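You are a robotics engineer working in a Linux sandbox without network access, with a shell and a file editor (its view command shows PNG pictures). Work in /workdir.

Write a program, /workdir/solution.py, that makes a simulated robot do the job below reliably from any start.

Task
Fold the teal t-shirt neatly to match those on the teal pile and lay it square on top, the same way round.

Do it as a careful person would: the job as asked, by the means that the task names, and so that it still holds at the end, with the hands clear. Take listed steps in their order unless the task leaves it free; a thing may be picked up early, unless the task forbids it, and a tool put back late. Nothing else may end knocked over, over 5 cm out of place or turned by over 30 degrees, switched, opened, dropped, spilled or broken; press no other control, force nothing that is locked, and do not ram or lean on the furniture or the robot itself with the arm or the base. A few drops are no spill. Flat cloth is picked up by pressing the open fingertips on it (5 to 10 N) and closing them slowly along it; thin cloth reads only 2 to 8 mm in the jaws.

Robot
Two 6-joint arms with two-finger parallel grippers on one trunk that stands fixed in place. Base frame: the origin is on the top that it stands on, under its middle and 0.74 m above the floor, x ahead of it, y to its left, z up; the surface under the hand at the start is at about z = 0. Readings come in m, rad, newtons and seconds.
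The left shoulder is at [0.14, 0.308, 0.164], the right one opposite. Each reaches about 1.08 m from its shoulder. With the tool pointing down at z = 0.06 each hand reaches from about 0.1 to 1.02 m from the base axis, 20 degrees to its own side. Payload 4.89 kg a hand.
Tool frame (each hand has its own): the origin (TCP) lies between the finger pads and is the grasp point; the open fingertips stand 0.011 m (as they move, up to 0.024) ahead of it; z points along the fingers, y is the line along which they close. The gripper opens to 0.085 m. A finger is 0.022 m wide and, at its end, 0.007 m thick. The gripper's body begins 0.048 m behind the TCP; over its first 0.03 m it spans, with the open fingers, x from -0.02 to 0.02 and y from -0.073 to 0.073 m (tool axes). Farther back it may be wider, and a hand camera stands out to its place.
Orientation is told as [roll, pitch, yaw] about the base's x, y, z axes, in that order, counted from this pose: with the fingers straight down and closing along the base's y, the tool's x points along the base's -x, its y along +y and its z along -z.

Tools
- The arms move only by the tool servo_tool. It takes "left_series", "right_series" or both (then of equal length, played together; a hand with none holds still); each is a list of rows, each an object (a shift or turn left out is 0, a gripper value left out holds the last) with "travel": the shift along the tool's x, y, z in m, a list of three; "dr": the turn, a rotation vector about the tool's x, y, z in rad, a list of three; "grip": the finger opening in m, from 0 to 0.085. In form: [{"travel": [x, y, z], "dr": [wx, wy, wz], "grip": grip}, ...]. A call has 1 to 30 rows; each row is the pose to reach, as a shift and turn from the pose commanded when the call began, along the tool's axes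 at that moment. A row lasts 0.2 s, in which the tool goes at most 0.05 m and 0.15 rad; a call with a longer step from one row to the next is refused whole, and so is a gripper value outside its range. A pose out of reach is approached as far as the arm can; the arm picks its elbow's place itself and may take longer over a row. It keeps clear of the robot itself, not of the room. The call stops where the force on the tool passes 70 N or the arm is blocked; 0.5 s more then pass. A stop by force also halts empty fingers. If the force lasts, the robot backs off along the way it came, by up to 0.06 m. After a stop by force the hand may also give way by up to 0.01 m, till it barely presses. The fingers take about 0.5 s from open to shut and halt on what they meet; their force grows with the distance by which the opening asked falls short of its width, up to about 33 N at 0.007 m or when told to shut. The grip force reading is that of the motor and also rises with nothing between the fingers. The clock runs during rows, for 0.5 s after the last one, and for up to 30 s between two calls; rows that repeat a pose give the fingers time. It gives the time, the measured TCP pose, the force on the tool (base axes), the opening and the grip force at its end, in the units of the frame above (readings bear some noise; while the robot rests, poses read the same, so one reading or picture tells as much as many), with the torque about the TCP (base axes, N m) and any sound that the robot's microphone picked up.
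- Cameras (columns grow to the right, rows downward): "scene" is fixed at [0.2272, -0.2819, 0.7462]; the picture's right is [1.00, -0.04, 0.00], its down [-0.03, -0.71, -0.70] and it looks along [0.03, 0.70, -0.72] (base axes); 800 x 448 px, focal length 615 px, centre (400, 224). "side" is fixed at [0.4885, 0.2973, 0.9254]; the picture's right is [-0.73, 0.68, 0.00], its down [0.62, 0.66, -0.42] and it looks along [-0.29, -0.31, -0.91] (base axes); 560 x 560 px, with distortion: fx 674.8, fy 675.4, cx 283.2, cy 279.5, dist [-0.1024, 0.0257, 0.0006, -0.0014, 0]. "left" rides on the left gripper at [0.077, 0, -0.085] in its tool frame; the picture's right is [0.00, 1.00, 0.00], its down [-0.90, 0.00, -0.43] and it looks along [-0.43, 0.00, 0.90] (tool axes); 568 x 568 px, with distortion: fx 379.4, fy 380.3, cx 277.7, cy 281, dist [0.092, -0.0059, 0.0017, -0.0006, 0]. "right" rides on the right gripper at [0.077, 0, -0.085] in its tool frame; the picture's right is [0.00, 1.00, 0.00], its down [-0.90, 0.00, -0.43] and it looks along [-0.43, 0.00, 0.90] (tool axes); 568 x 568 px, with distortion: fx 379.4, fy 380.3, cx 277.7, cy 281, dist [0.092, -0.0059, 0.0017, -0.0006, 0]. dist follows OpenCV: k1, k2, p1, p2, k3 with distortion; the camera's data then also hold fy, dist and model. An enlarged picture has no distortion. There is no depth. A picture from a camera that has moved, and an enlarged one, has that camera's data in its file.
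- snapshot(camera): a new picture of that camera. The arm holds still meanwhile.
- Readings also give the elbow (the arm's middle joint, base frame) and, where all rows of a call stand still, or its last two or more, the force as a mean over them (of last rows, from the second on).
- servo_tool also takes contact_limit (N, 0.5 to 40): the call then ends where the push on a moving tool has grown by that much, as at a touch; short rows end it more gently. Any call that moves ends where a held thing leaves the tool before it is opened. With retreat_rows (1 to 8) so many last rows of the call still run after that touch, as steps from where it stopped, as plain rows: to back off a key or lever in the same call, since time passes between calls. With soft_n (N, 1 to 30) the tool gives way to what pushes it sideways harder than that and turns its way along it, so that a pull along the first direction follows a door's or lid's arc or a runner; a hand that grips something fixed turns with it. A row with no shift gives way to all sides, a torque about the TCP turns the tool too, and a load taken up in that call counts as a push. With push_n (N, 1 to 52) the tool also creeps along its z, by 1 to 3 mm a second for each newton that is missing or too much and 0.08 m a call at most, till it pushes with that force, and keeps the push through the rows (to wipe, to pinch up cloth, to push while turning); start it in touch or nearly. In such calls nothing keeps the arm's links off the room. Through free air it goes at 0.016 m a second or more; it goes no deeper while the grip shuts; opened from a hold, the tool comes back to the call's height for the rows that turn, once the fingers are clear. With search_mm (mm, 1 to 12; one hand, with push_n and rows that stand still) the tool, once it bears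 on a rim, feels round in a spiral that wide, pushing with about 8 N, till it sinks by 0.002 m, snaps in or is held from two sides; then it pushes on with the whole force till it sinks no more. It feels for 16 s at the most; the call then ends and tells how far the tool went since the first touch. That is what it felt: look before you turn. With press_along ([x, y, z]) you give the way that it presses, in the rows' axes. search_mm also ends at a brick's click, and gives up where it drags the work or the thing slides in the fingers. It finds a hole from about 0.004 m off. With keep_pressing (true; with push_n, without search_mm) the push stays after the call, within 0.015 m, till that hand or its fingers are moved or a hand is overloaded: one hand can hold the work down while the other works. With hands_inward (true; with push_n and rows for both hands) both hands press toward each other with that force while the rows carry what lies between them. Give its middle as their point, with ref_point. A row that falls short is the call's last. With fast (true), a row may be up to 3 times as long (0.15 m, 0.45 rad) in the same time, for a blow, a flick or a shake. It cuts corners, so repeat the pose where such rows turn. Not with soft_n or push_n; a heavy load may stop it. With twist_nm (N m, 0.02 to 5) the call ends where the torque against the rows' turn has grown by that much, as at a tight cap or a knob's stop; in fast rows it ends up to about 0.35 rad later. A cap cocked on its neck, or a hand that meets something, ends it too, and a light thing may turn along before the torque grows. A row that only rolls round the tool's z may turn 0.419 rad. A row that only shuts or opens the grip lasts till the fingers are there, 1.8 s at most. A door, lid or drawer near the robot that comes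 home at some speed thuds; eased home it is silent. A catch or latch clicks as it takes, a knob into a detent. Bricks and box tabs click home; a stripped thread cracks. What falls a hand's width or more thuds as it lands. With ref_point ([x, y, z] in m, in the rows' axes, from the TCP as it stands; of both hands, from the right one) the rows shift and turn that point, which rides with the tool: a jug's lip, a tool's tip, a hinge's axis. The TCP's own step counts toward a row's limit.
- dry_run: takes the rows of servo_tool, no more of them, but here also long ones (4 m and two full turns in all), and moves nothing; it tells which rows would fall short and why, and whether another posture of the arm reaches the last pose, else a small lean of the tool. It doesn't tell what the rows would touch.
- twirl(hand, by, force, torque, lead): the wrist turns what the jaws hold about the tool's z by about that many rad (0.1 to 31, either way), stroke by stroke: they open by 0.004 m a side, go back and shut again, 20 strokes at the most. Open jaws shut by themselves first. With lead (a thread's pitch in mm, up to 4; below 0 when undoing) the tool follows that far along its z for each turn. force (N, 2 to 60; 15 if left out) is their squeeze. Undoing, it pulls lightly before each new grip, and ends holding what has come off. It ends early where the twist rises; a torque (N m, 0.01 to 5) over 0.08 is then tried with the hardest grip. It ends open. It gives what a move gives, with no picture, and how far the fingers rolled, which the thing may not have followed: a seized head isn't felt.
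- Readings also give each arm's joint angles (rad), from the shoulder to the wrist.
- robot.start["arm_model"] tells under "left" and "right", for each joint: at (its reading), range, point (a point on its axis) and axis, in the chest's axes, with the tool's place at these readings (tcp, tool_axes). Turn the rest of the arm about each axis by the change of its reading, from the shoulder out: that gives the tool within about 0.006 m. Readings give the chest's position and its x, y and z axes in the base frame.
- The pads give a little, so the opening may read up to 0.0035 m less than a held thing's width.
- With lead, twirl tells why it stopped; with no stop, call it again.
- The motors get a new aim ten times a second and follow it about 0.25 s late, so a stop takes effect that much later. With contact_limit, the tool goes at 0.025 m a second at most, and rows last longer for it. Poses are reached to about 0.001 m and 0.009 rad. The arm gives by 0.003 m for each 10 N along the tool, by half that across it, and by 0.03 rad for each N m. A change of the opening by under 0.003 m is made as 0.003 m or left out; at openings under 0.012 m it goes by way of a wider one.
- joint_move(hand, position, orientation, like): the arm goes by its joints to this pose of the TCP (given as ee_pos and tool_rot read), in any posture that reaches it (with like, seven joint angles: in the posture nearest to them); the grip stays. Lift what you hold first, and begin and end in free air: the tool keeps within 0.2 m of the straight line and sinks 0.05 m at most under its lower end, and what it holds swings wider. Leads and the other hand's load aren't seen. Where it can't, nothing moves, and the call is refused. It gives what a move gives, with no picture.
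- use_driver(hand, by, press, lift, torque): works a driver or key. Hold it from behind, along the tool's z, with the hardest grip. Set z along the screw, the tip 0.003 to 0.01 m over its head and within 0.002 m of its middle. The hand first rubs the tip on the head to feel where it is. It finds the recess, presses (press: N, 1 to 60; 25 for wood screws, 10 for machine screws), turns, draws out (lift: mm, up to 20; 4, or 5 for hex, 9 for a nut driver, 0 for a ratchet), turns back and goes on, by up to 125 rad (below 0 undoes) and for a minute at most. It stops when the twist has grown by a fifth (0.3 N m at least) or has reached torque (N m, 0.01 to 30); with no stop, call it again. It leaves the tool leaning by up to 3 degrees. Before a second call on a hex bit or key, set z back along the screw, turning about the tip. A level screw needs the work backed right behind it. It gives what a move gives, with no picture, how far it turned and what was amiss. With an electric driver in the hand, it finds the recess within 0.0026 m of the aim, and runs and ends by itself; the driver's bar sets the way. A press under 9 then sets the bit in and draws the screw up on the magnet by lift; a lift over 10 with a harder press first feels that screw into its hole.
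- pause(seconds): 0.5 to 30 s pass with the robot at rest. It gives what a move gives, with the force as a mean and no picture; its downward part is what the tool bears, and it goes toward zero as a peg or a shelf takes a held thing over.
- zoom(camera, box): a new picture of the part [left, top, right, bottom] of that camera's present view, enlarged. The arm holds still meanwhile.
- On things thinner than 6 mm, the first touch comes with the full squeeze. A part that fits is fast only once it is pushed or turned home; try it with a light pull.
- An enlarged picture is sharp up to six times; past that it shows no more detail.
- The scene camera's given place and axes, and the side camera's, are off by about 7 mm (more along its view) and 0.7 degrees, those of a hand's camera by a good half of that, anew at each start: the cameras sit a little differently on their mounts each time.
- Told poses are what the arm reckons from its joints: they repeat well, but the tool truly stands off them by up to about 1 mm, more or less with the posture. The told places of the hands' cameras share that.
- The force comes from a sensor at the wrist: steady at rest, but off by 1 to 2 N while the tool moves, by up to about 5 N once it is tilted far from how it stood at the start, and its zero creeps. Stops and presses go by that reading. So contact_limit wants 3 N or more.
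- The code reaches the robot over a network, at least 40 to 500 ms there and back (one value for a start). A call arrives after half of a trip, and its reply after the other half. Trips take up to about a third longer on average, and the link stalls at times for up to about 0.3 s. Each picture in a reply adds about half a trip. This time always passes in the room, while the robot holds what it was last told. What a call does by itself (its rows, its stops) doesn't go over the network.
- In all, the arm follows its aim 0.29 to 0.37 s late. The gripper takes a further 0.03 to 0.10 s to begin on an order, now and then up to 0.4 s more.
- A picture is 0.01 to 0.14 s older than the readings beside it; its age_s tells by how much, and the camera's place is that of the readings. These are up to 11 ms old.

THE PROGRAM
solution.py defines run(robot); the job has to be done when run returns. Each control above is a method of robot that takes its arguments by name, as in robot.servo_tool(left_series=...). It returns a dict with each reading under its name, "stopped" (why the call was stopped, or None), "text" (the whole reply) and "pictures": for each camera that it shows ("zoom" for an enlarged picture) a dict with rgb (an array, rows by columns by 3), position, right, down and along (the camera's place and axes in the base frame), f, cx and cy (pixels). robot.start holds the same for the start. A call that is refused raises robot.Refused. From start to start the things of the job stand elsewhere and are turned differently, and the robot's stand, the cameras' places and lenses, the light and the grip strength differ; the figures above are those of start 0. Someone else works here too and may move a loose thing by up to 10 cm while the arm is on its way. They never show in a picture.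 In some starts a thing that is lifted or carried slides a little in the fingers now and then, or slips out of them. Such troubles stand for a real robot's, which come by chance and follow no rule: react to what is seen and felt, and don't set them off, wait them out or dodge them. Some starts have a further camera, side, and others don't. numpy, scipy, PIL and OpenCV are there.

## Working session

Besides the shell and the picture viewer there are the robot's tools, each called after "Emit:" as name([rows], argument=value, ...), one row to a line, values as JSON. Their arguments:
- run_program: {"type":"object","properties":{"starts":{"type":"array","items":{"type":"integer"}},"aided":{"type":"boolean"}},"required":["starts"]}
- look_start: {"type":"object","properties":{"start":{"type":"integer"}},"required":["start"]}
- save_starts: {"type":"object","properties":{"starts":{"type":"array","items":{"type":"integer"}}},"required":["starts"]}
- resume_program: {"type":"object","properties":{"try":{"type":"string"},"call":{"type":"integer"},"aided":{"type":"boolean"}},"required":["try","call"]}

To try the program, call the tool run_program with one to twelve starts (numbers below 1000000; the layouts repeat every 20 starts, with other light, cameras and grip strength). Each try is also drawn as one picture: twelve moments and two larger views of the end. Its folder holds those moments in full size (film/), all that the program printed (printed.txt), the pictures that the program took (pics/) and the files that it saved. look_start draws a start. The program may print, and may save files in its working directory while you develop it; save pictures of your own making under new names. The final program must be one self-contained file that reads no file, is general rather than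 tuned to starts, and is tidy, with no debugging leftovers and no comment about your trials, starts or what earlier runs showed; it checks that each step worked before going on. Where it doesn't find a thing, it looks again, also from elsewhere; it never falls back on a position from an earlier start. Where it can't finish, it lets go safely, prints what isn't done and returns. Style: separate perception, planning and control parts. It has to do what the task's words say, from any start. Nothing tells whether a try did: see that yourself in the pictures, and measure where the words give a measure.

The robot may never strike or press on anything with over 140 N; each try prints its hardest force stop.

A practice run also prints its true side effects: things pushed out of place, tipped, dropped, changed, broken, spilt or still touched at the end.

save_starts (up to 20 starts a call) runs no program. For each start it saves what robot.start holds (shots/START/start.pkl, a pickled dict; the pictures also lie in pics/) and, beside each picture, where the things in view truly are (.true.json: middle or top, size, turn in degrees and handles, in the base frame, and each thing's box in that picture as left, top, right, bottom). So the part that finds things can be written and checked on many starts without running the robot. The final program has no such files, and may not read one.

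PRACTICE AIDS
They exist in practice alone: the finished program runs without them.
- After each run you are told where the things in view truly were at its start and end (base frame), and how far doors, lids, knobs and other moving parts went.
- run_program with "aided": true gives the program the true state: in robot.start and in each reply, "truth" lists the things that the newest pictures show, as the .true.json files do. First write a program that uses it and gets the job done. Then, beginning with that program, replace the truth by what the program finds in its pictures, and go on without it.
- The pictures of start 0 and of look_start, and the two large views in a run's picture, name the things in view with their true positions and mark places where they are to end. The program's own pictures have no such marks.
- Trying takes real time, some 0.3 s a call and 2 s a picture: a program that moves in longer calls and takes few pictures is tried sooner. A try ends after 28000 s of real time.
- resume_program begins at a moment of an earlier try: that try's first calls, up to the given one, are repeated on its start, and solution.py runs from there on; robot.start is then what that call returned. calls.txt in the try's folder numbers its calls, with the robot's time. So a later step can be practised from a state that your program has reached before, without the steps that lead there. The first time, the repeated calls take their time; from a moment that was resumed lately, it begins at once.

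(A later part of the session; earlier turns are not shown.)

Emit:
run_program(starts=[2015,2017,2003,2010,2005,2016,2012,2006,2000,2008,2009,2019])

```text
start 2015: the program ran to its end; ended at 170 s after 88 calls; force stops 0; side effects: none; picture: runs/020_start2015/film.png
truly, at the start (base frame, m): teal t-shirt middle [0.361, 0.245, 0.026], its own corners (two of the hem, then the upper outer ends) [[0.312, 0.211, 0.006], [0.328, 0.263, 0.002], [0.378, 0.214, 0.001], [0.33, 0.388, 0.007]], the middle of its top edge [0.393, 0.291, 0.002], 20% lying open
truly, at the end (base frame, m): teal t-shirt middle [0.179, -0.201, 0.053], its own corners (two of the hem, then the upper outer ends) [[0.252, -0.116, 0.051], [0.301, -0.195, 0.048], [0.157, -0.157, 0.061], [0.216, -0.229, 0.047]], the middle of its top edge [0.281, -0.15, 0.049], 27% lying open
The shirt lies folded on the pile.

start 2017: the program ran to its end; ended at 161 s after 88 calls; force stops 0; side effects: none; picture: runs/020_start2017/film.png
truly, at the start (base frame, m): teal t-shirt middle [0.294, 0.248, 0.026], its own corners (two of the hem, then the upper outer ends) [[0.236, 0.235, 0.006], [0.27, 0.277, 0.002], [0.298, 0.214, 0.001], [0.318, 0.392, 0.007]], the middle of its top edge [0.34, 0.279, 0.002], 21% lying open
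truly, at the end (base frame, m): teal t-shirt middle [0.207, -0.127, 0.054], its own corners (two of the hem, then the upper outer ends) [[0.324, -0.105, 0.061], [0.274, -0.195, 0.051], [0.223, -0.08, 0.058], [0.229, -0.177, 0.047]], the middle of its top edge [0.314, -0.162, 0.046], 26% lying open
The shirt lies folded on the pile.

start 2003: the program ran to its end; ended at 208 s after 87 calls; force stops 0; side effects: none; picture: runs/020_start2003/film.png
truly, at the start (base frame, m): teal t-shirt middle [0.242, 0.289, 0.026], its own corners (two of the hem, then the upper outer ends) [[0.183, 0.288, 0.006], [0.225, 0.322, 0.002], [0.239, 0.254, 0.001], [0.295, 0.425, 0.007]], the middle of its top edge [0.294, 0.31, 0.002], 21% lying open; folded teal t-shirt middle [0.276, -0.252, 0.031], turned -80.0 degrees
truly, at the end (base frame, m): teal t-shirt middle [0.268, -0.252, 0.053], its own corners (two of the hem, then the upper outer ends) [[0.363, -0.205, 0.051], [0.365, -0.272, 0.047], [0.261, -0.197, 0.058], [0.306, -0.307, 0.051]], the middle of its top edge [0.38, -0.228, 0.051], 25% lying open
The shirt lies folded on the pile.

start 2010: the program ran to its end; ended at 170 s after 92 calls; force stops 0; side effects: none; picture: runs/020_start2010/film.png
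truly, at the start (base frame, m): teal t-shirt middle [0.27, 0.218, 0.026], its own corners (two of the hem, then the upper outer ends) [[0.218, 0.188, 0.006], [0.238, 0.238, 0.002], [0.284, 0.186, 0.001], [0.249, 0.362, 0.007]], the middle of its top edge [0.304, 0.261, 0.002], 20% lying open; folded teal t-shirt middle [0.216, -0.146, 0.031], turned -84.0 degrees; folded teal t-shirt middle [0.23, -0.149, 0.01], turned -87.0 degrees
truly, at the end (base frame, m): teal t-shirt middle [0.207, -0.144, 0.051], its own corners (two of the hem, then the upper outer ends) [[0.316, -0.078, 0.052], [0.315, -0.183, 0.048], [0.199, -0.093, 0.056], [0.251, -0.191, 0.048]], the middle of its top edge [0.313, -0.127, 0.048], 27% lying open
The shirt lies folded on the pile.

start 2005: the program ran to its end; ended at 172 s after 90 calls; force stops 0; side effects: none; picture: runs/020_start2005/film.png
truly, at the start (base frame, m): teal t-shirt middle [0.272, 0.06, 0.026], its own corners (two of the hem, then the upper outer ends) [[0.214, 0.048, 0.006], [0.248, 0.089, 0.002], [0.276, 0.026, 0.001], [0.298, 0.204, 0.007]], the middle of its top edge [0.319, 0.091, 0.002], 20% lying open
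truly, at the end (base frame, m): teal t-shirt middle [0.288, -0.412, 0.055], its own corners (two of the hem, then the upper outer ends) [[0.411, -0.342, 0.056], [0.351, -0.424, 0.049], [0.284, -0.368, 0.058], [0.293, -0.447, 0.047]], the middle of its top edge [0.396, -0.4, 0.055], 25% lying open
The shirt lies folded on the pile.

start 2016: the program ran to its end; ended at 194 s after 90 calls; force stops 0; side effects: none; picture: runs/020_start2016/film.png
truly, at the start (base frame, m): teal t-shirt middle [0.247, 0.272, 0.026], its own corners (two of the hem, then the upper outer ends) [[0.188, 0.266, 0.006], [0.227, 0.303, 0.002], [0.247, 0.237, 0.001], [0.288, 0.412, 0.007]], the middle of its top edge [0.297, 0.297, 0.002], 20% lying open; folded teal t-shirt middle [0.285, -0.274, 0.031], turned -64.0 degrees; folded teal t-shirt middle [0.298, -0.276, 0.01], turned -66.0 degrees
truly, at the end (base frame, m): teal t-shirt middle [0.279, -0.272, 0.052], its own corners (two of the hem, then the upper outer ends) [[0.353, -0.199, 0.05], [0.391, -0.273, 0.051], [0.258, -0.224, 0.055], [0.342, -0.292, 0.05]], the middle of its top edge [0.39, -0.23, 0.048], 28% lying open
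The shirt lies folded on the pile.

start 2012: the program ran to its end; ended at 177 s after 86 calls; force stops 0; side effects: none; picture: runs/020_start2012/film.png
truly, at the start (base frame, m): teal t-shirt middle [0.233, 0.065, 0.026], its own corners (two of the hem, then the upper outer ends) [[0.173, 0.062, 0.006], [0.214, 0.097, 0.002], [0.23, 0.03, 0.001], [0.282, 0.202, 0.007]], the middle of its top edge [0.283, 0.087, 0.002], 20% lying open
truly, at the end (base frame, m): teal t-shirt middle [0.337, -0.409, 0.054], its own corners (two of the hem, then the upper outer ends) [[0.464, -0.381, 0.049], [0.396, -0.474, 0.048], [0.354, -0.368, 0.057], [0.355, -0.463, 0.049]], the middle of its top edge [0.457, -0.436, 0.042], 27% lying open
The shirt lies folded on the pile.

start 2006: the program ran to its end; ended at 174 s after 87 calls; force stops 0; side effects: none; picture: runs/020_start2006/film.png
truly, at the start (base frame, m): teal t-shirt middle [0.351, 0.257, 0.026], its own corners (two of the hem, then the upper outer ends) [[0.309, 0.215, 0.006], [0.316, 0.269, 0.002], [0.373, 0.23, 0.001], [0.296, 0.392, 0.007]], the middle of its top edge [0.374, 0.308, 0.002], 20% lying open; folded teal t-shirt middle [0.297, -0.156, 0.031], turned -64.0 degrees; folded teal t-shirt middle [0.309, -0.158, 0.01], turned -66.0 degrees
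truly, at the end (base frame, m): teal t-shirt middle [0.289, -0.157, 0.052], its own corners (two of the hem, then the upper outer ends) [[0.365, -0.055, 0.051], [0.405, -0.145, 0.047], [0.255, -0.124, 0.055], [0.333, -0.183, 0.046]], the middle of its top edge [0.392, -0.1, 0.048], 29% lying open
The shirt lies folded on the pile.

start 2000: the program ran to its end; ended at 182 s after 92 calls; force stops 0; side effects: none; picture: runs/020_start2000/film.png
truly, at the start (base frame, m): teal t-shirt middle [0.268, 0.213, 0.026], its own corners (two of the hem, then the upper outer ends) [[0.223, 0.173, 0.006], [0.233, 0.226, 0.002], [0.288, 0.184, 0.001], [0.22, 0.351, 0.007]], the middle of its top edge [0.294, 0.262, 0.002], 20% lying open; folded teal t-shirt middle [0.231, -0.193, 0.031], turned -65.0 degrees; folded teal t-shirt middle [0.244, -0.195, 0.01], turned -68.0 degrees
truly, at the end (base frame, m): teal t-shirt middle [0.219, -0.195, 0.052], its own corners (two of the hem, then the upper outer ends) [[0.297, -0.098, 0.053], [0.332, -0.186, 0.053], [0.195, -0.146, 0.055], [0.259, -0.223, 0.046]], the middle of its top edge [0.322, -0.153, 0.059], 28% lying open
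The shirt lies folded on the pile.

start 2008: the program ran to its end; ended at 179 s after 90 calls; force stops 0; side effects: none; picture: runs/020_start2008/film.png
truly, at the start (base frame, m): teal t-shirt middle [0.292, 0.252, 0.026], its own corners (two of the hem, then the upper outer ends) [[0.25, 0.211, 0.006], [0.257, 0.264, 0.002], [0.314, 0.225, 0.001], [0.238, 0.388, 0.007]], the middle of its top edge [0.316, 0.303, 0.002], 21% lying open; folded teal t-shirt middle [0.222, -0.179, 0.031], turned -100.0 degrees; folded teal t-shirt middle [0.23, -0.195, 0.01], turned -102.0 degrees
truly, at the end (base frame, m): teal t-shirt middle [0.217, -0.179, 0.052], its own corners (two of the hem, then the upper outer ends) [[0.34, -0.144, 0.052], [0.305, -0.23, 0.05], [0.216, -0.134, 0.055], [0.241, -0.23, 0.05]], the middle of its top edge [0.327, -0.2, 0.052], 27% lying open
The shirt lies folded on the pile.

start 2009: the program ran to its end; ended at 176 s after 83 calls; force stops 0; side effects: none; picture: runs/020_start2009/film.png
truly, at the start (base frame, m): teal t-shirt middle [0.271, 0.184, 0.026], its own corners (two of the hem, then the upper outer ends) [[0.213, 0.169, 0.006], [0.245, 0.212, 0.002], [0.276, 0.15, 0.001], [0.289, 0.329, 0.007]], the middle of its top edge [0.315, 0.217, 0.002], 20% lying open
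truly, at the end (base frame, m): teal t-shirt middle [0.312, -0.348, 0.051], its own corners (two of the hem, then the upper outer ends) [[0.439, -0.34, 0.051], [0.386, -0.436, 0.047], [0.337, -0.302, 0.055], [0.325, -0.407, 0.046]], the middle of its top edge [0.417, -0.394, 0.049], 28% lying open
The shirt lies folded on the pile.

start 2019: the program ran to its end; ended at 172 s after 87 calls; force stops 0; side effects: none; picture: runs/020_start2019/film.png
truly, at the start (base frame, m): teal t-shirt middle [0.365, 0.271, 0.026], its own corners (two of the hem, then the upper outer ends) [[0.306, 0.27, 0.006], [0.348, 0.304, 0.002], [0.362, 0.236, 0.001], [0.418, 0.407, 0.007]], the middle of its top edge [0.417, 0.291, 0.002], 20% lying open; folded teal t-shirt middle [0.267, -0.168, 0.031], turned -83.0 degrees; folded teal t-shirt middle [0.281, -0.17, 0.01], turned -86.0 degrees
truly, at the end (base frame, m): teal t-shirt middle [0.252, -0.162, 0.052], its own corners (two of the hem, then the upper outer ends) [[0.359, -0.106, 0.053], [0.353, -0.18, 0.047], [0.248, -0.113, 0.059], [0.281, -0.202, 0.046]], the middle of its top edge [0.371, -0.157, 0.05], 28% lying open
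The shirt lies folded on the pile.
```

```bash
cd /workdir; cp solution.py dev/solution_020.py; python dev/evalrun.py 6 runs/020_*
```

```text
020_start2000 size [221 237] out L,collar,R,fold [ 2 -6  4 -1] turn -3 fill 0.89 
020_start2003 size [203 229] out L,collar,R,fold [-5 -6 -7 -9] turn -1 fill 0.93 
020_start2005 size [222 222] out L,collar,R,fold [ -7 -11  14 -11] turn 4 fill 0.84 
020_start2006 size [217 231] out L,collar,R,fold [ -3  -3   5 -10] turn 1 fill 0.86 
020_start2008 size [211 232] out L,collar,R,fold [ -4  -1   0 -11] turn -1 fill 0.94 
020_start2009 size [216 234] out L,collar,R,fold [-2 -2  4 -8] turn 0 fill 0.93 
020_start2010 size [218 230] out L,collar,R,fold [ 2 -7  1 -7] turn -2 fill 0.94 
020_start2012 size [207 242] out L,collar,R,fold [-7  7 -1 -9] turn -2 fill 0.91 
020_start2015 size [215 228] out L,collar,R,fold [  0  -4  -1 -12] turn 1 fill 0.88 
020_start2016 size [211 239] out L,collar,R,fold [ 0  1 -4 -6] turn -3 fill 0.93 
020_start2017 size [211 236] out L,collar,R,fold [  3 -10  -8   2] turn -1 fill 0.94 
020_start2019 size [220 240] out L,collar,R,fold [ 8 -6 -3  2] turn -5 fill 0.93 
```

View /workdir/dev/v.png

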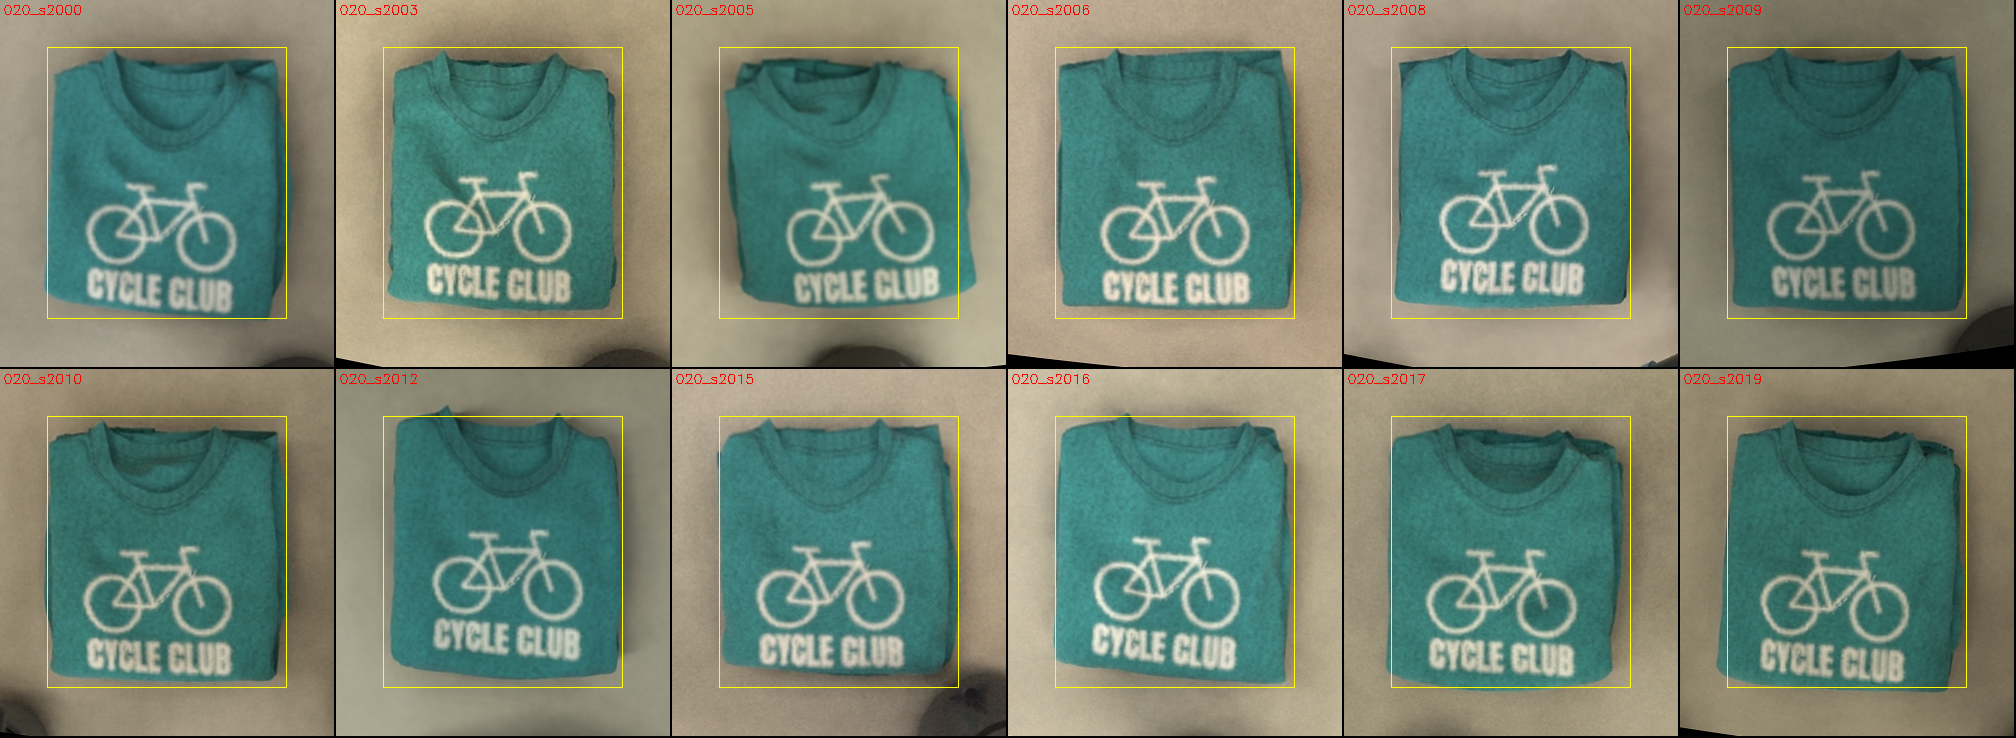

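```bash
cd /workdir; cmp solution.py dev/solution_020.py && echo same; wc -l solution.py dev/src/*.py; sed -n 1,420p solution.py
```

```text
same
  1528 solution.py
   252 dev/src/arms.py
    86 dev/src/basics.py
   127 dev/src/driver.py
   218 dev/src/job.py
   111 dev/src/moves.py
   342 dev/src/planner.py
   253 dev/src/shapes.py
   132 dev/src/vision.py
  3049 total
"""Folds a crumpled teal t-shirt and lays it on the pile of folded ones.

The shirt is hung by a sleeve, stretched to the opposite hem corner and laid out doubled. It is then hung
by one side and laid face down with that side folded; the other side and the hem are folded over, and the
packet is turned face up onto the pile. Before each step the hand cameras tell what the shirt needs next.
Lengths are in m and angles in rad, in the base frame.
"""
import itertools
import re
from collections import namedtuple

import cv2
import numpy as np
from scipy import ndimage, optimize
from scipy.spatial.transform import Rotation

HANDS = LEFT, RIGHT = "left", "right"
X, Y, Z, ROLL, PITCH, YAW, GRIP = range(7)
OPEN = 0.085

# One half of the flat shirt: (u, d) is how far a point lies to the side of and below the collar.
HALF_WIDTH, LENGTH = 0.177, 0.47
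TIP, HEM = (0.273, 0.112), (0.173, LENGTH)
NECKLINE = [(0.0, 0.01), (0.035, 0.007), (0.055, 0.0), (0.077, 0.017)]
COLLAR = [(-u, d) for u, d in NECKLINE[:0:-1]] + NECKLINE
SLEEVE = [(0.163, 0.045), TIP, (0.22, 0.205), (0.181, 0.198)]
FLANK = [(0.179, 0.36), HEM, (0.0, LENGTH)]
FOLDED = np.array([0.208, 0.238])
PILE_HEIGHT = 0.04


class Setback(Exception):
    """A step cannot be done, or did not go as planned."""


class Placement:
    """Where a shape lies: its origin and the heading of its d axis; u points to the left of that."""

    def __init__(self, origin, angle, score=1.0):
        self.origin, self.angle, self.score = np.array(origin, float), float(wrap(angle)), score
        self.axes = np.array([direction(angle + np.pi / 2), direction(angle)])

    def world(self, points):
        return self.origin + np.asarray(points, float) @ self.axes

    def local(self, places):
        return (np.asarray(places) - self.origin) @ self.axes.T


def unit(v):
    v = np.asarray(v, float)
    return v / np.maximum(np.linalg.norm(v, axis=-1, keepdims=True), 1e-12)


def wrap(angle):
    return (angle + np.pi) % (2 * np.pi) - np.pi


def heading(v):
    return float(np.arctan2(v[1], v[0]))


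def direction(angle):
    return np.array([np.cos(angle), np.sin(angle)])


def rectangle(size, margin=0.0):
    return np.array([[-1, -1], [1, -1], [1, 1], [-1, 1]]) * (np.array(size) / 2 + margin)


def sided(points, side):
    """A part of the shirt's outline on its side 1, or mirrored to its side -1."""
    return np.array(points)[::side] * (side, 1)


def traced(corners, spacing=0.008):
    """Evenly spaced points along a line through corners."""
    corners = np.array(corners, float)
    run = np.r_[0, np.cumsum(np.linalg.norm(np.diff(corners, axis=0), axis=1))]
    at = np.arange(spacing / 2, run[-1], spacing)
    return np.c_[np.interp(at, run, corners[:, 0]), np.interp(at, run, corners[:, 1])]


def covers(pile, places, margin):
    """Which places lie within a margin of a pile."""
    return (np.abs(pile.local(places)) < FOLDED / 2 + margin).all(-1)


# ======================================================================================================
# Perception: cameras
# ======================================================================================================


class View:
    """A picture with its camera; offset corrects the camera's mounting (shift, turn in its own axes)."""

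    def __init__(self, picture, offset=np.zeros(6)):
        self.rgb = picture["rgb"]
        told = np.array([picture["right"], picture["down"], picture["along"]], float).T
        self.origin = np.array(picture["position"]) + told @ offset[:3]
        self.axes = told @ Rotation.from_rotvec(offset[3:]).as_matrix()
        self.matrix = np.array([[picture["f"], 0, picture["cx"]],
                                [0, picture.get("fy", picture["f"]), picture["cy"]], [0, 0, 1.0]])
        self.distortion = np.array(picture.get("dist", np.zeros(5)), float)

    def project(self, points):
        local = (points - self.origin) @ self.axes
        depth = np.maximum(local[..., 2], 1e-3)
        u, v = np.clip(local[..., 0] / depth, -2, 2), np.clip(local[..., 1] / depth, -2, 2)
        k1, k2, p1, p2, _ = self.distortion
        r2 = u * u + v * v
        gain = 1 + k1 * r2 + k2 * r2 * r2
        bent = u * gain + 2 * p1 * u * v + p2 * (r2 + 2 * u * u), v * gain + 2 * p2 * u * v + p1 * (r2 + 2 * v * v)
        return np.stack(bent, -1) * np.diag(self.matrix)[:2] + self.matrix[:2, 2]

    def on_table(self, pixels):
        flat = cv2.undistortPoints(np.asarray(pixels, float).reshape(-1, 1, 2), self.matrix, self.distortion)[:, 0]
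        rays = np.c_[flat, np.ones(len(flat))] @ self.axes.T
        return (self.origin - rays * self.origin[Z] / rays[:, Z:])[:, :2]

    def resampled(self, image, places, z):
        """What an image from this camera shows at a grid of places, and at which pixels."""
        pixels = self.project(np.dstack([places, np.full(places.shape[:2], z)])).astype(np.float32)
        return cv2.remap(image, pixels[..., 0], pixels[..., 1], cv2.INTER_LINEAR), pixels

    def unblocked(self):
        """Pixels of a hand camera that its open fingers leave free."""
        rows, columns = np.indices(self.rgb.shape[:2]) / len(self.rgb)
        return ~((rows > 0.595) & (np.abs(columns - 0.49) > 0.215)) & (rows < 0.93)


class TopMap:
    """A view redrawn on a level plane: rows run along the base's x, columns along its y."""

    def __init__(self, view, z, low=(-0.1, -0.8), high=(0.9, 0.9), cell=0.002):
        self.view, self.z, self.low, self.cell = view, z, np.array(low, float), cell
        steps = np.arange(low[0], high[0], cell), np.arange(low[1], high[1], cell)
        self.places = np.stack(np.meshgrid(*steps, indexing="ij"), -1)
        self.rgb, self.pixels = view.resampled(view.rgb, self.places, z)
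        free = view.unblocked().astype(np.uint8) * 255
        self.seen = cv2.remap(free, self.pixels[..., 0], self.pixels[..., 1], cv2.INTER_LINEAR) > 250

    def index(self, places):
        return (np.asarray(places) - self.low) / self.cell

    def sample(self, field, places):
        return ndimage.map_coordinates(field, np.moveaxis(self.index(places), -1, 0), order=1, mode="nearest")


def tealness(rgb):
    red, green, blue = np.moveaxis(cv2.GaussianBlur(rgb, (0, 0), 0.7).astype(np.float32), -1, 0)
    score = (np.minimum(green, 1.25 * blue) - red) / (green + red + 10)
    return np.where(blue < 1.12 * green + 2, score, 0)


def find_wall(views):
    """The x at which the table ends at the wall, as each view that shows it tells."""
    found = []
    for view in views:
        top = TopMap(view, 0.0, (0.5, -0.4), (0.9, 0.45))
        usable = top.seen & ~ndimage.binary_dilation(tealness(top.rgb) > 0.1, iterations=10)
        change = np.abs(ndimage.gaussian_filter1d(np.log(top.rgb + 10.0), 1.5, axis=0, order=1)).sum(-1)
        profile = np.array([np.percentile(row[valid], 30) if valid.sum() > 30 else 0
                            for row, valid in zip(change, ndimage.binary_erosion(usable, iterations=5))])
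        if profile.max() > 0.03:
            found.append(top.places[np.argmax(profile > 0.6 * profile.max()), 0, X])
    return found


class TableGrain:
    """The fine pattern of the bare table top in a view."""

    PATCH, REACH = 16, 12

    def __init__(self, view, wall):
        self.top = TopMap(view, 0.0, (0.1, -0.5), (wall + 0.01, 0.5))
        shade = np.log(self.top.rgb.astype(np.float32).mean(-1) + 10)
        fine = cv2.GaussianBlur(shade, (0, 0), 0.8) - cv2.GaussianBlur(shade, (0, 0), 2.5)
        plain = self.top.seen & (np.abs(fine) < 0.04) & (tealness(self.top.rgb) < 0.08)
        self.bare = ndimage.binary_erosion(plain, iterations=7)
        self.pattern = np.clip(fine, -0.012, 0.012) * self.bare

    def twins(self, other):
        """Pairs of pixels, of this view and the other, that show the same spot."""
        half, rim, pairs = self.PATCH, self.PATCH + self.REACH, []
        shared = cv2.blur((self.bare & other.bare).astype(np.float32), (2 * half, 2 * half))
        for i, j in itertools.product(*(range(rim, count - rim, 20) for count in shared.shape)):
            if shared[i, j] < 0.85:
                continue
            scores = cv2.matchTemplate(other.pattern[i - rim:i + rim, j - rim:j + rim],
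                                       self.pattern[i - half:i + half, j - half:j + half], cv2.TM_CCOEFF_NORMED)
            row, column = np.unravel_index(scores[1:-1, 1:-1].argmax(), np.subtract(scores.shape, 2))
            peak = scores[row:row + 3, column:column + 3]
            if peak[1, 1] > 0.35 and peak.argmax() == 4:
                finer = [(c - a) / (4 * b - 2 * a - 2 * c) for a, b, c in (peak[:, 1], peak[1])]
                place = self.top.places[i, j] + self.top.cell * (np.add((row, column), finer) + 1 - self.REACH)
                pairs.append((self.top.pixels[i, j], other.top.view.project(np.r_[place, 0])))
        return np.reshape(pairs, (-1, 2, 2))


def camera_offsets(shots, wall):
    """How each hand's camera sits on its mount, from (hand, picture) pairs that show the table."""
    grains = [TableGrain(View(picture), wall) for _, picture in shots]
    twins = [(a, b, grains[a].twins(grains[b])) for a, b in itertools.combinations(range(len(shots)), 2)]

    def offsets(guess):
        return dict(zip(HANDS, guess.reshape(2, 6) * np.repeat([0.004, 0.005], 3)))

    def gaps(guess):
        views = [View(picture, offsets(guess)[hand]) for hand, picture in shots]
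        return np.vstack([np.zeros((0, 2))] + [views[a].on_table(pairs[:, 0]) - views[b].on_table(pairs[:, 1])
                                               for a, b, pairs in twins if len(pairs)])

    guess, scale = np.zeros(12), 0.005
    for _ in range(6):
        guess = optimize.least_squares(lambda g: np.r_[g, np.ravel(gaps(g) / scale)], guess).x
        scale = np.hypot(np.linalg.norm(gaps(guess), axis=1, keepdims=True), 0.001)
    trusted = np.sum(scale < 0.002) >= 40
    return offsets(guess if trusted else np.zeros(12))


# ======================================================================================================
# Perception: cloth
# ======================================================================================================

Tip = namedtuple("Tip", "place angle")


class Blob:
    """One patch of teal cloth in a top map."""

    def __init__(self, top, mask):
        self.top, self.mask = top, mask
        self.area = mask.sum() * top.cell ** 2
        self.centre = top.places[mask].mean(0)
        inner, outer = (cv2.distanceTransform(m.astype(np.uint8), cv2.DIST_L2, 5) for m in (mask, ~mask))
        self.depth = cv2.GaussianBlur(np.where(mask, inner - 0.5, 0.5 - outer) * top.cell, (0, 0), 1.0)
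        contours = cv2.findContours(mask.astype(np.uint8), cv2.RETR_EXTERNAL, cv2.CHAIN_APPROX_NONE)[0]
        self.contour = max(contours, key=len)[:, 0, ::-1] * top.cell + top.low
        self.whole = (ndimage.binary_dilation(mask, iterations=2) & ~top.seen).sum() < 5

    def inside(self, places):
        """Signed distance from the outline, positive on the cloth."""
        return self.top.sample(self.depth, places)

    def edge(self, starts, way, reach=0.3):
        """How far one gets from places on the cloth along a direction before leaving it."""
        steps = np.arange(0, reach, 0.001)
        outside = self.inside(np.asarray(starts)[..., None, :] + steps[:, None] * way) < 0
        outside[..., -1] = True
        return steps[outside.argmax(-1)]

    def surroundings(self, margin):
        """Eight places round the blob."""
        ways = direction(np.arange(8) * np.pi / 4).T
        return self.contour[(self.contour @ ways.T).argmax(0)] + margin * ways

    def hull(self):
        corners = cv2.convexHull(np.int32(np.round(self.top.index(self.contour)))[:, ::-1].copy())
        return Blob(self.top, cv2.fillConvexPoly(np.zeros(self.mask.shape, np.uint8), corners, 1) > 0)

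    def box(self, angle):
        """The tightest rectangle, its d axis near a heading: the placement of its middle, and its size."""
        middle, _, degrees = cv2.minAreaRect(self.contour.astype(np.float32))
        box = Placement(middle, angle + wrap(4 * (np.radians(degrees) - angle)) / 4)
        size = np.ptp(box.local(self.contour), axis=0)
        box.score = self.area / size.prod()
        return box, size

    def _white(self):
        red = self.top.rgb[..., 0].astype(np.float32)
        return (self.depth > 0.008) & (red > 1.9 * np.median(red[self.mask]))

    def ink(self):
        """The middle of the white print on the shirt's chest."""
        return self.top.places[self._white()].mean(0)

    def ink_area(self):
        return self._white().sum() * self.top.cell ** 2

    def motif(self, pile, margin):
        """The print, blurred, where the pile's shirts have theirs; margin is in cells."""
        u, d = np.arange(-45 - margin, 45 + margin), np.arange(-25 - margin, 33 + margin)
        places = pile.world(np.stack(np.meshgrid(u, d, indexing="ij"), -1) * self.top.cell)
        return self.top.sample(cv2.GaussianBlur(self._white().astype(np.float32), (0, 0), 3), places)

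    def tips(self):
        """Corners of the outline with their outward headings, the most protruding first."""
        span = int(0.041 / self.top.cell)
        middles = (np.roll(self.contour, span, 0) + np.roll(self.contour, -span, 0)) / 2
        sharpness = np.linalg.norm(self.contour - middles, axis=1) * (self.inside(middles) > 0)
        worth = np.linalg.norm(self.contour - self.centre, axis=1) + 2 * sharpness
        peaks = np.flatnonzero((worth == ndimage.maximum_filter1d(worth, 2 * span, mode="wrap")) & (sharpness > 0.008))
        return [Tip(self.contour[i], heading(self.contour[i] - middles[i])) for i in peaks[np.argsort(-worth[peaks])]]

    def fit(self, corners, spacing, near=None):
        """Lays a part of an outline, anticlockwise in (u, d), onto this one: anywhere, or near a placement."""
        points = traced(corners, spacing)
        tangents = unit(np.gradient(points, axis=0))
        inward = tangents[:, ::-1] * (-1, 1)
        (u, d), wanted = np.vstack([points, points + 0.012 * inward]).T, np.repeat([0, 0.011], len(points))

        def errors(pose):
            cos, sin = np.cos(pose[..., 2, None]), np.sin(pose[..., 2, None])
            return self.inside(np.stack([d * cos - u * sin, d * sin + u * cos], -1) + pose[..., None, :2]) - wanted

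        guesses = np.array([[*near.origin, near.angle]]) if near else self._guesses(points, tangents)
        guesses = guesses[np.argsort(np.minimum(np.abs(errors(guesses)), 0.02).sum(1))[:12]]
        poses = np.array([optimize.least_squares(errors, guess, loss="cauchy", f_scale=0.004, x_scale=(1, 1, 5),
                                                 max_nfev=25).x for guess in guesses])
        scores = np.exp(-(errors(poses) / 0.007) ** 2).mean(1)
        best = poses[scores.argmax()]
        return Placement(best[:2], best[2], float(scores.max()))

    def _guesses(self, points, tangents):
        """Poses that bring some of the points onto the outline, running along it."""
        places = self.contour[::3]
        along = np.roll(self.contour, -5, 0)[::3] - np.roll(self.contour, 5, 0)[::3]
        guesses = []
        for index in np.linspace(2, len(points) - 3, 8).astype(int):
            (u, d), slope = points[index], heading(tangents[index, ::-1])
            for turn in np.arctan2(along[:, Y], along[:, X]) - slope + np.array([[0], [np.pi]]):
                shift = np.c_[d * np.cos(turn) - u * np.sin(turn), d * np.sin(turn) + u * np.cos(turn)]
                guesses.append(np.c_[places - shift, turn])
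        return np.vstack(guesses)

    def mismatch(self, view, place):
        """Share of the surroundings of a place in which a close view contradicts this blob."""
        top = TopMap(view, self.top.z, place - 0.09, place + 0.09, 0.003)
        depth = self.inside(top.places)
        clear = top.seen & (top.pixels[..., 1] < 0.5 * len(view.rgb)) & (np.abs(depth) > 0.015)
        teal = tealness(top.rgb) > 0.5 * np.median(tealness(self.top.rgb)[self.mask])
        return (teal != (depth > 0))[clear].sum() / (clear.sum() + 50)


def teal_blobs(view, z, pile=None):
    """Teal patches at a height, the largest first; a pile that is given is left out."""
    top = TopMap(view, z)
    teal = tealness(top.rgb)
    if not (teal > 0.08).any():
        return []
    mask = top.seen & (teal > 0.5 * np.median(teal[teal > 0.08]))
    if pile:
        mask &= ~covers(pile, top.places, 0.016)
    mask = cv2.medianBlur(mask.astype(np.uint8), 3)
    mask = cv2.morphologyEx(mask, cv2.MORPH_CLOSE, cv2.getStructuringElement(cv2.MORPH_ELLIPSE, (11, 11)))
    labels, count = ndimage.label(ndimage.binary_fill_holes(mask))
    sizes = np.bincount(labels.ravel(), minlength=count + 1)[1:] * top.cell ** 2
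    return [Blob(top, labels == i + 1) for i in np.argsort(-sizes) if sizes[i] > 0.003]


class Pile(Placement):
    """The pile's top shirt: the origin lies in its middle, and d points away from the collar."""

    def __init__(self, blob):
        hull = blob.hull()
        box = hull.box(0.0)[0]
        box, size = hull.box(box.angle + heading(box.local(blob.ink())[::-1]))
        super().__init__(box.origin, box.angle, box.score)
        self.found = box.score > 0.88 and np.abs(size - FOLDED).max() < 0.04
        self.motif = hull.motif(self, 0)


def find_pile(blobs):
    """The blob that looks most like a folded shirt with its whole print on top."""
    piles = [Pile(blob) for blob in blobs if blob.whole and blob.ink_area() > 0.0025]
    return max((pile for pile in piles if pile.found), key=lambda pile: pile.score, default=None)


def flat_tips(blob, other):
    """Tips of a blob, those first that a view from elsewhere shows in the same place: they lie on the table."""
    others = np.array([tip.place for tip in other.tips()]).reshape(-1, 2)

    def worth(tip):
        parallax = np.linalg.norm(others - tip.place, axis=1).min(initial=0.05)
        return np.linalg.norm(tip.place - blob.centre) - 2 * max(parallax - 0.01, 0)

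    return sorted(blob.tips(), key=worth, reverse=True)


class Corner:
    """A tip of the cloth. A single, untwisted hem corner is open: square, smooth, its seam on the right."""

    def __init__(self, blob, tip):
        corner = blob.fit([(0, 0.05), (0, 0), (0.05, 0)], 0.004, Placement(tip.place, tip.angle + 0.75 * np.pi))
        steps = np.arange(-0.01, 0.07, 0.001)
        places = corner.world(np.stack(np.meshgrid(steps, steps, indexing="ij"), -1))
        patch = blob.top.view.resampled(blob.top.view.rgb, places, blob.top.z)[0]
        shade = np.log(patch[..., 1:].mean(-1) + 5)
        dip = ndimage.gaussian_filter(shade, 3.5) - ndimage.gaussian_filter(shade, 0.8)
        self.square, self.creases = corner.score, np.percentile(np.abs(dip[32:62, 32:62]), 97)
        self.seams = dip[35:62, 20:32].mean(0).max(), dip[20:32, 35:62].mean(1).max()
        self.open = self.square > 0.92 and self.seams[0] > max(1.6 * self.seams[1], 1.1 * self.creases)


class OpenSleeve:
    """A shirt whose collar and one sleeve are spread out: its placement and that sleeve's side."""

    def __init__(self, blob):
        fits = {side: blob.fit(sided(COLLAR + SLEEVE, side), 0.006) for side in (1, -1)}
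        self.side = max(fits, key=lambda side: fits[side].score)
        self.shirt = fits[self.side]
        self.tip = Tip(self.shirt.world(sided([TIP], self.side))[0], self.shirt.angle + self.side * 1.3)
        self.found = self.shirt.score > 0.75


class OpenSide:
    """A shirt with one whole side spread out: its placements as told by collar, sleeve and hem corner."""

    PARTS = COLLAR + SLEEVE[:1], [(0.195, 0.065), TIP, (0.226, 0.195)], FLANK[:2] + [(0.09, LENGTH)]

    def __init__(self, blob, side):
        self.side = side
        self.shirt = blob.fit(sided(COLLAR + SLEEVE + FLANK, side), 0.008)
        self.collar, self.sleeve, self.hem = (blob.fit(sided(part, side), 0.004, self.shirt) for part in self.PARTS)
        span = np.linalg.norm(self.sleeve.world(sided([TIP], side)) - self.hem.world(sided([HEM], side)))
        self.found = self.shirt.score > 0.38 and min(self.sleeve.score, self.hem.score) > 0.7 and 0.3 < span < 0.41


class FarCrease:
```

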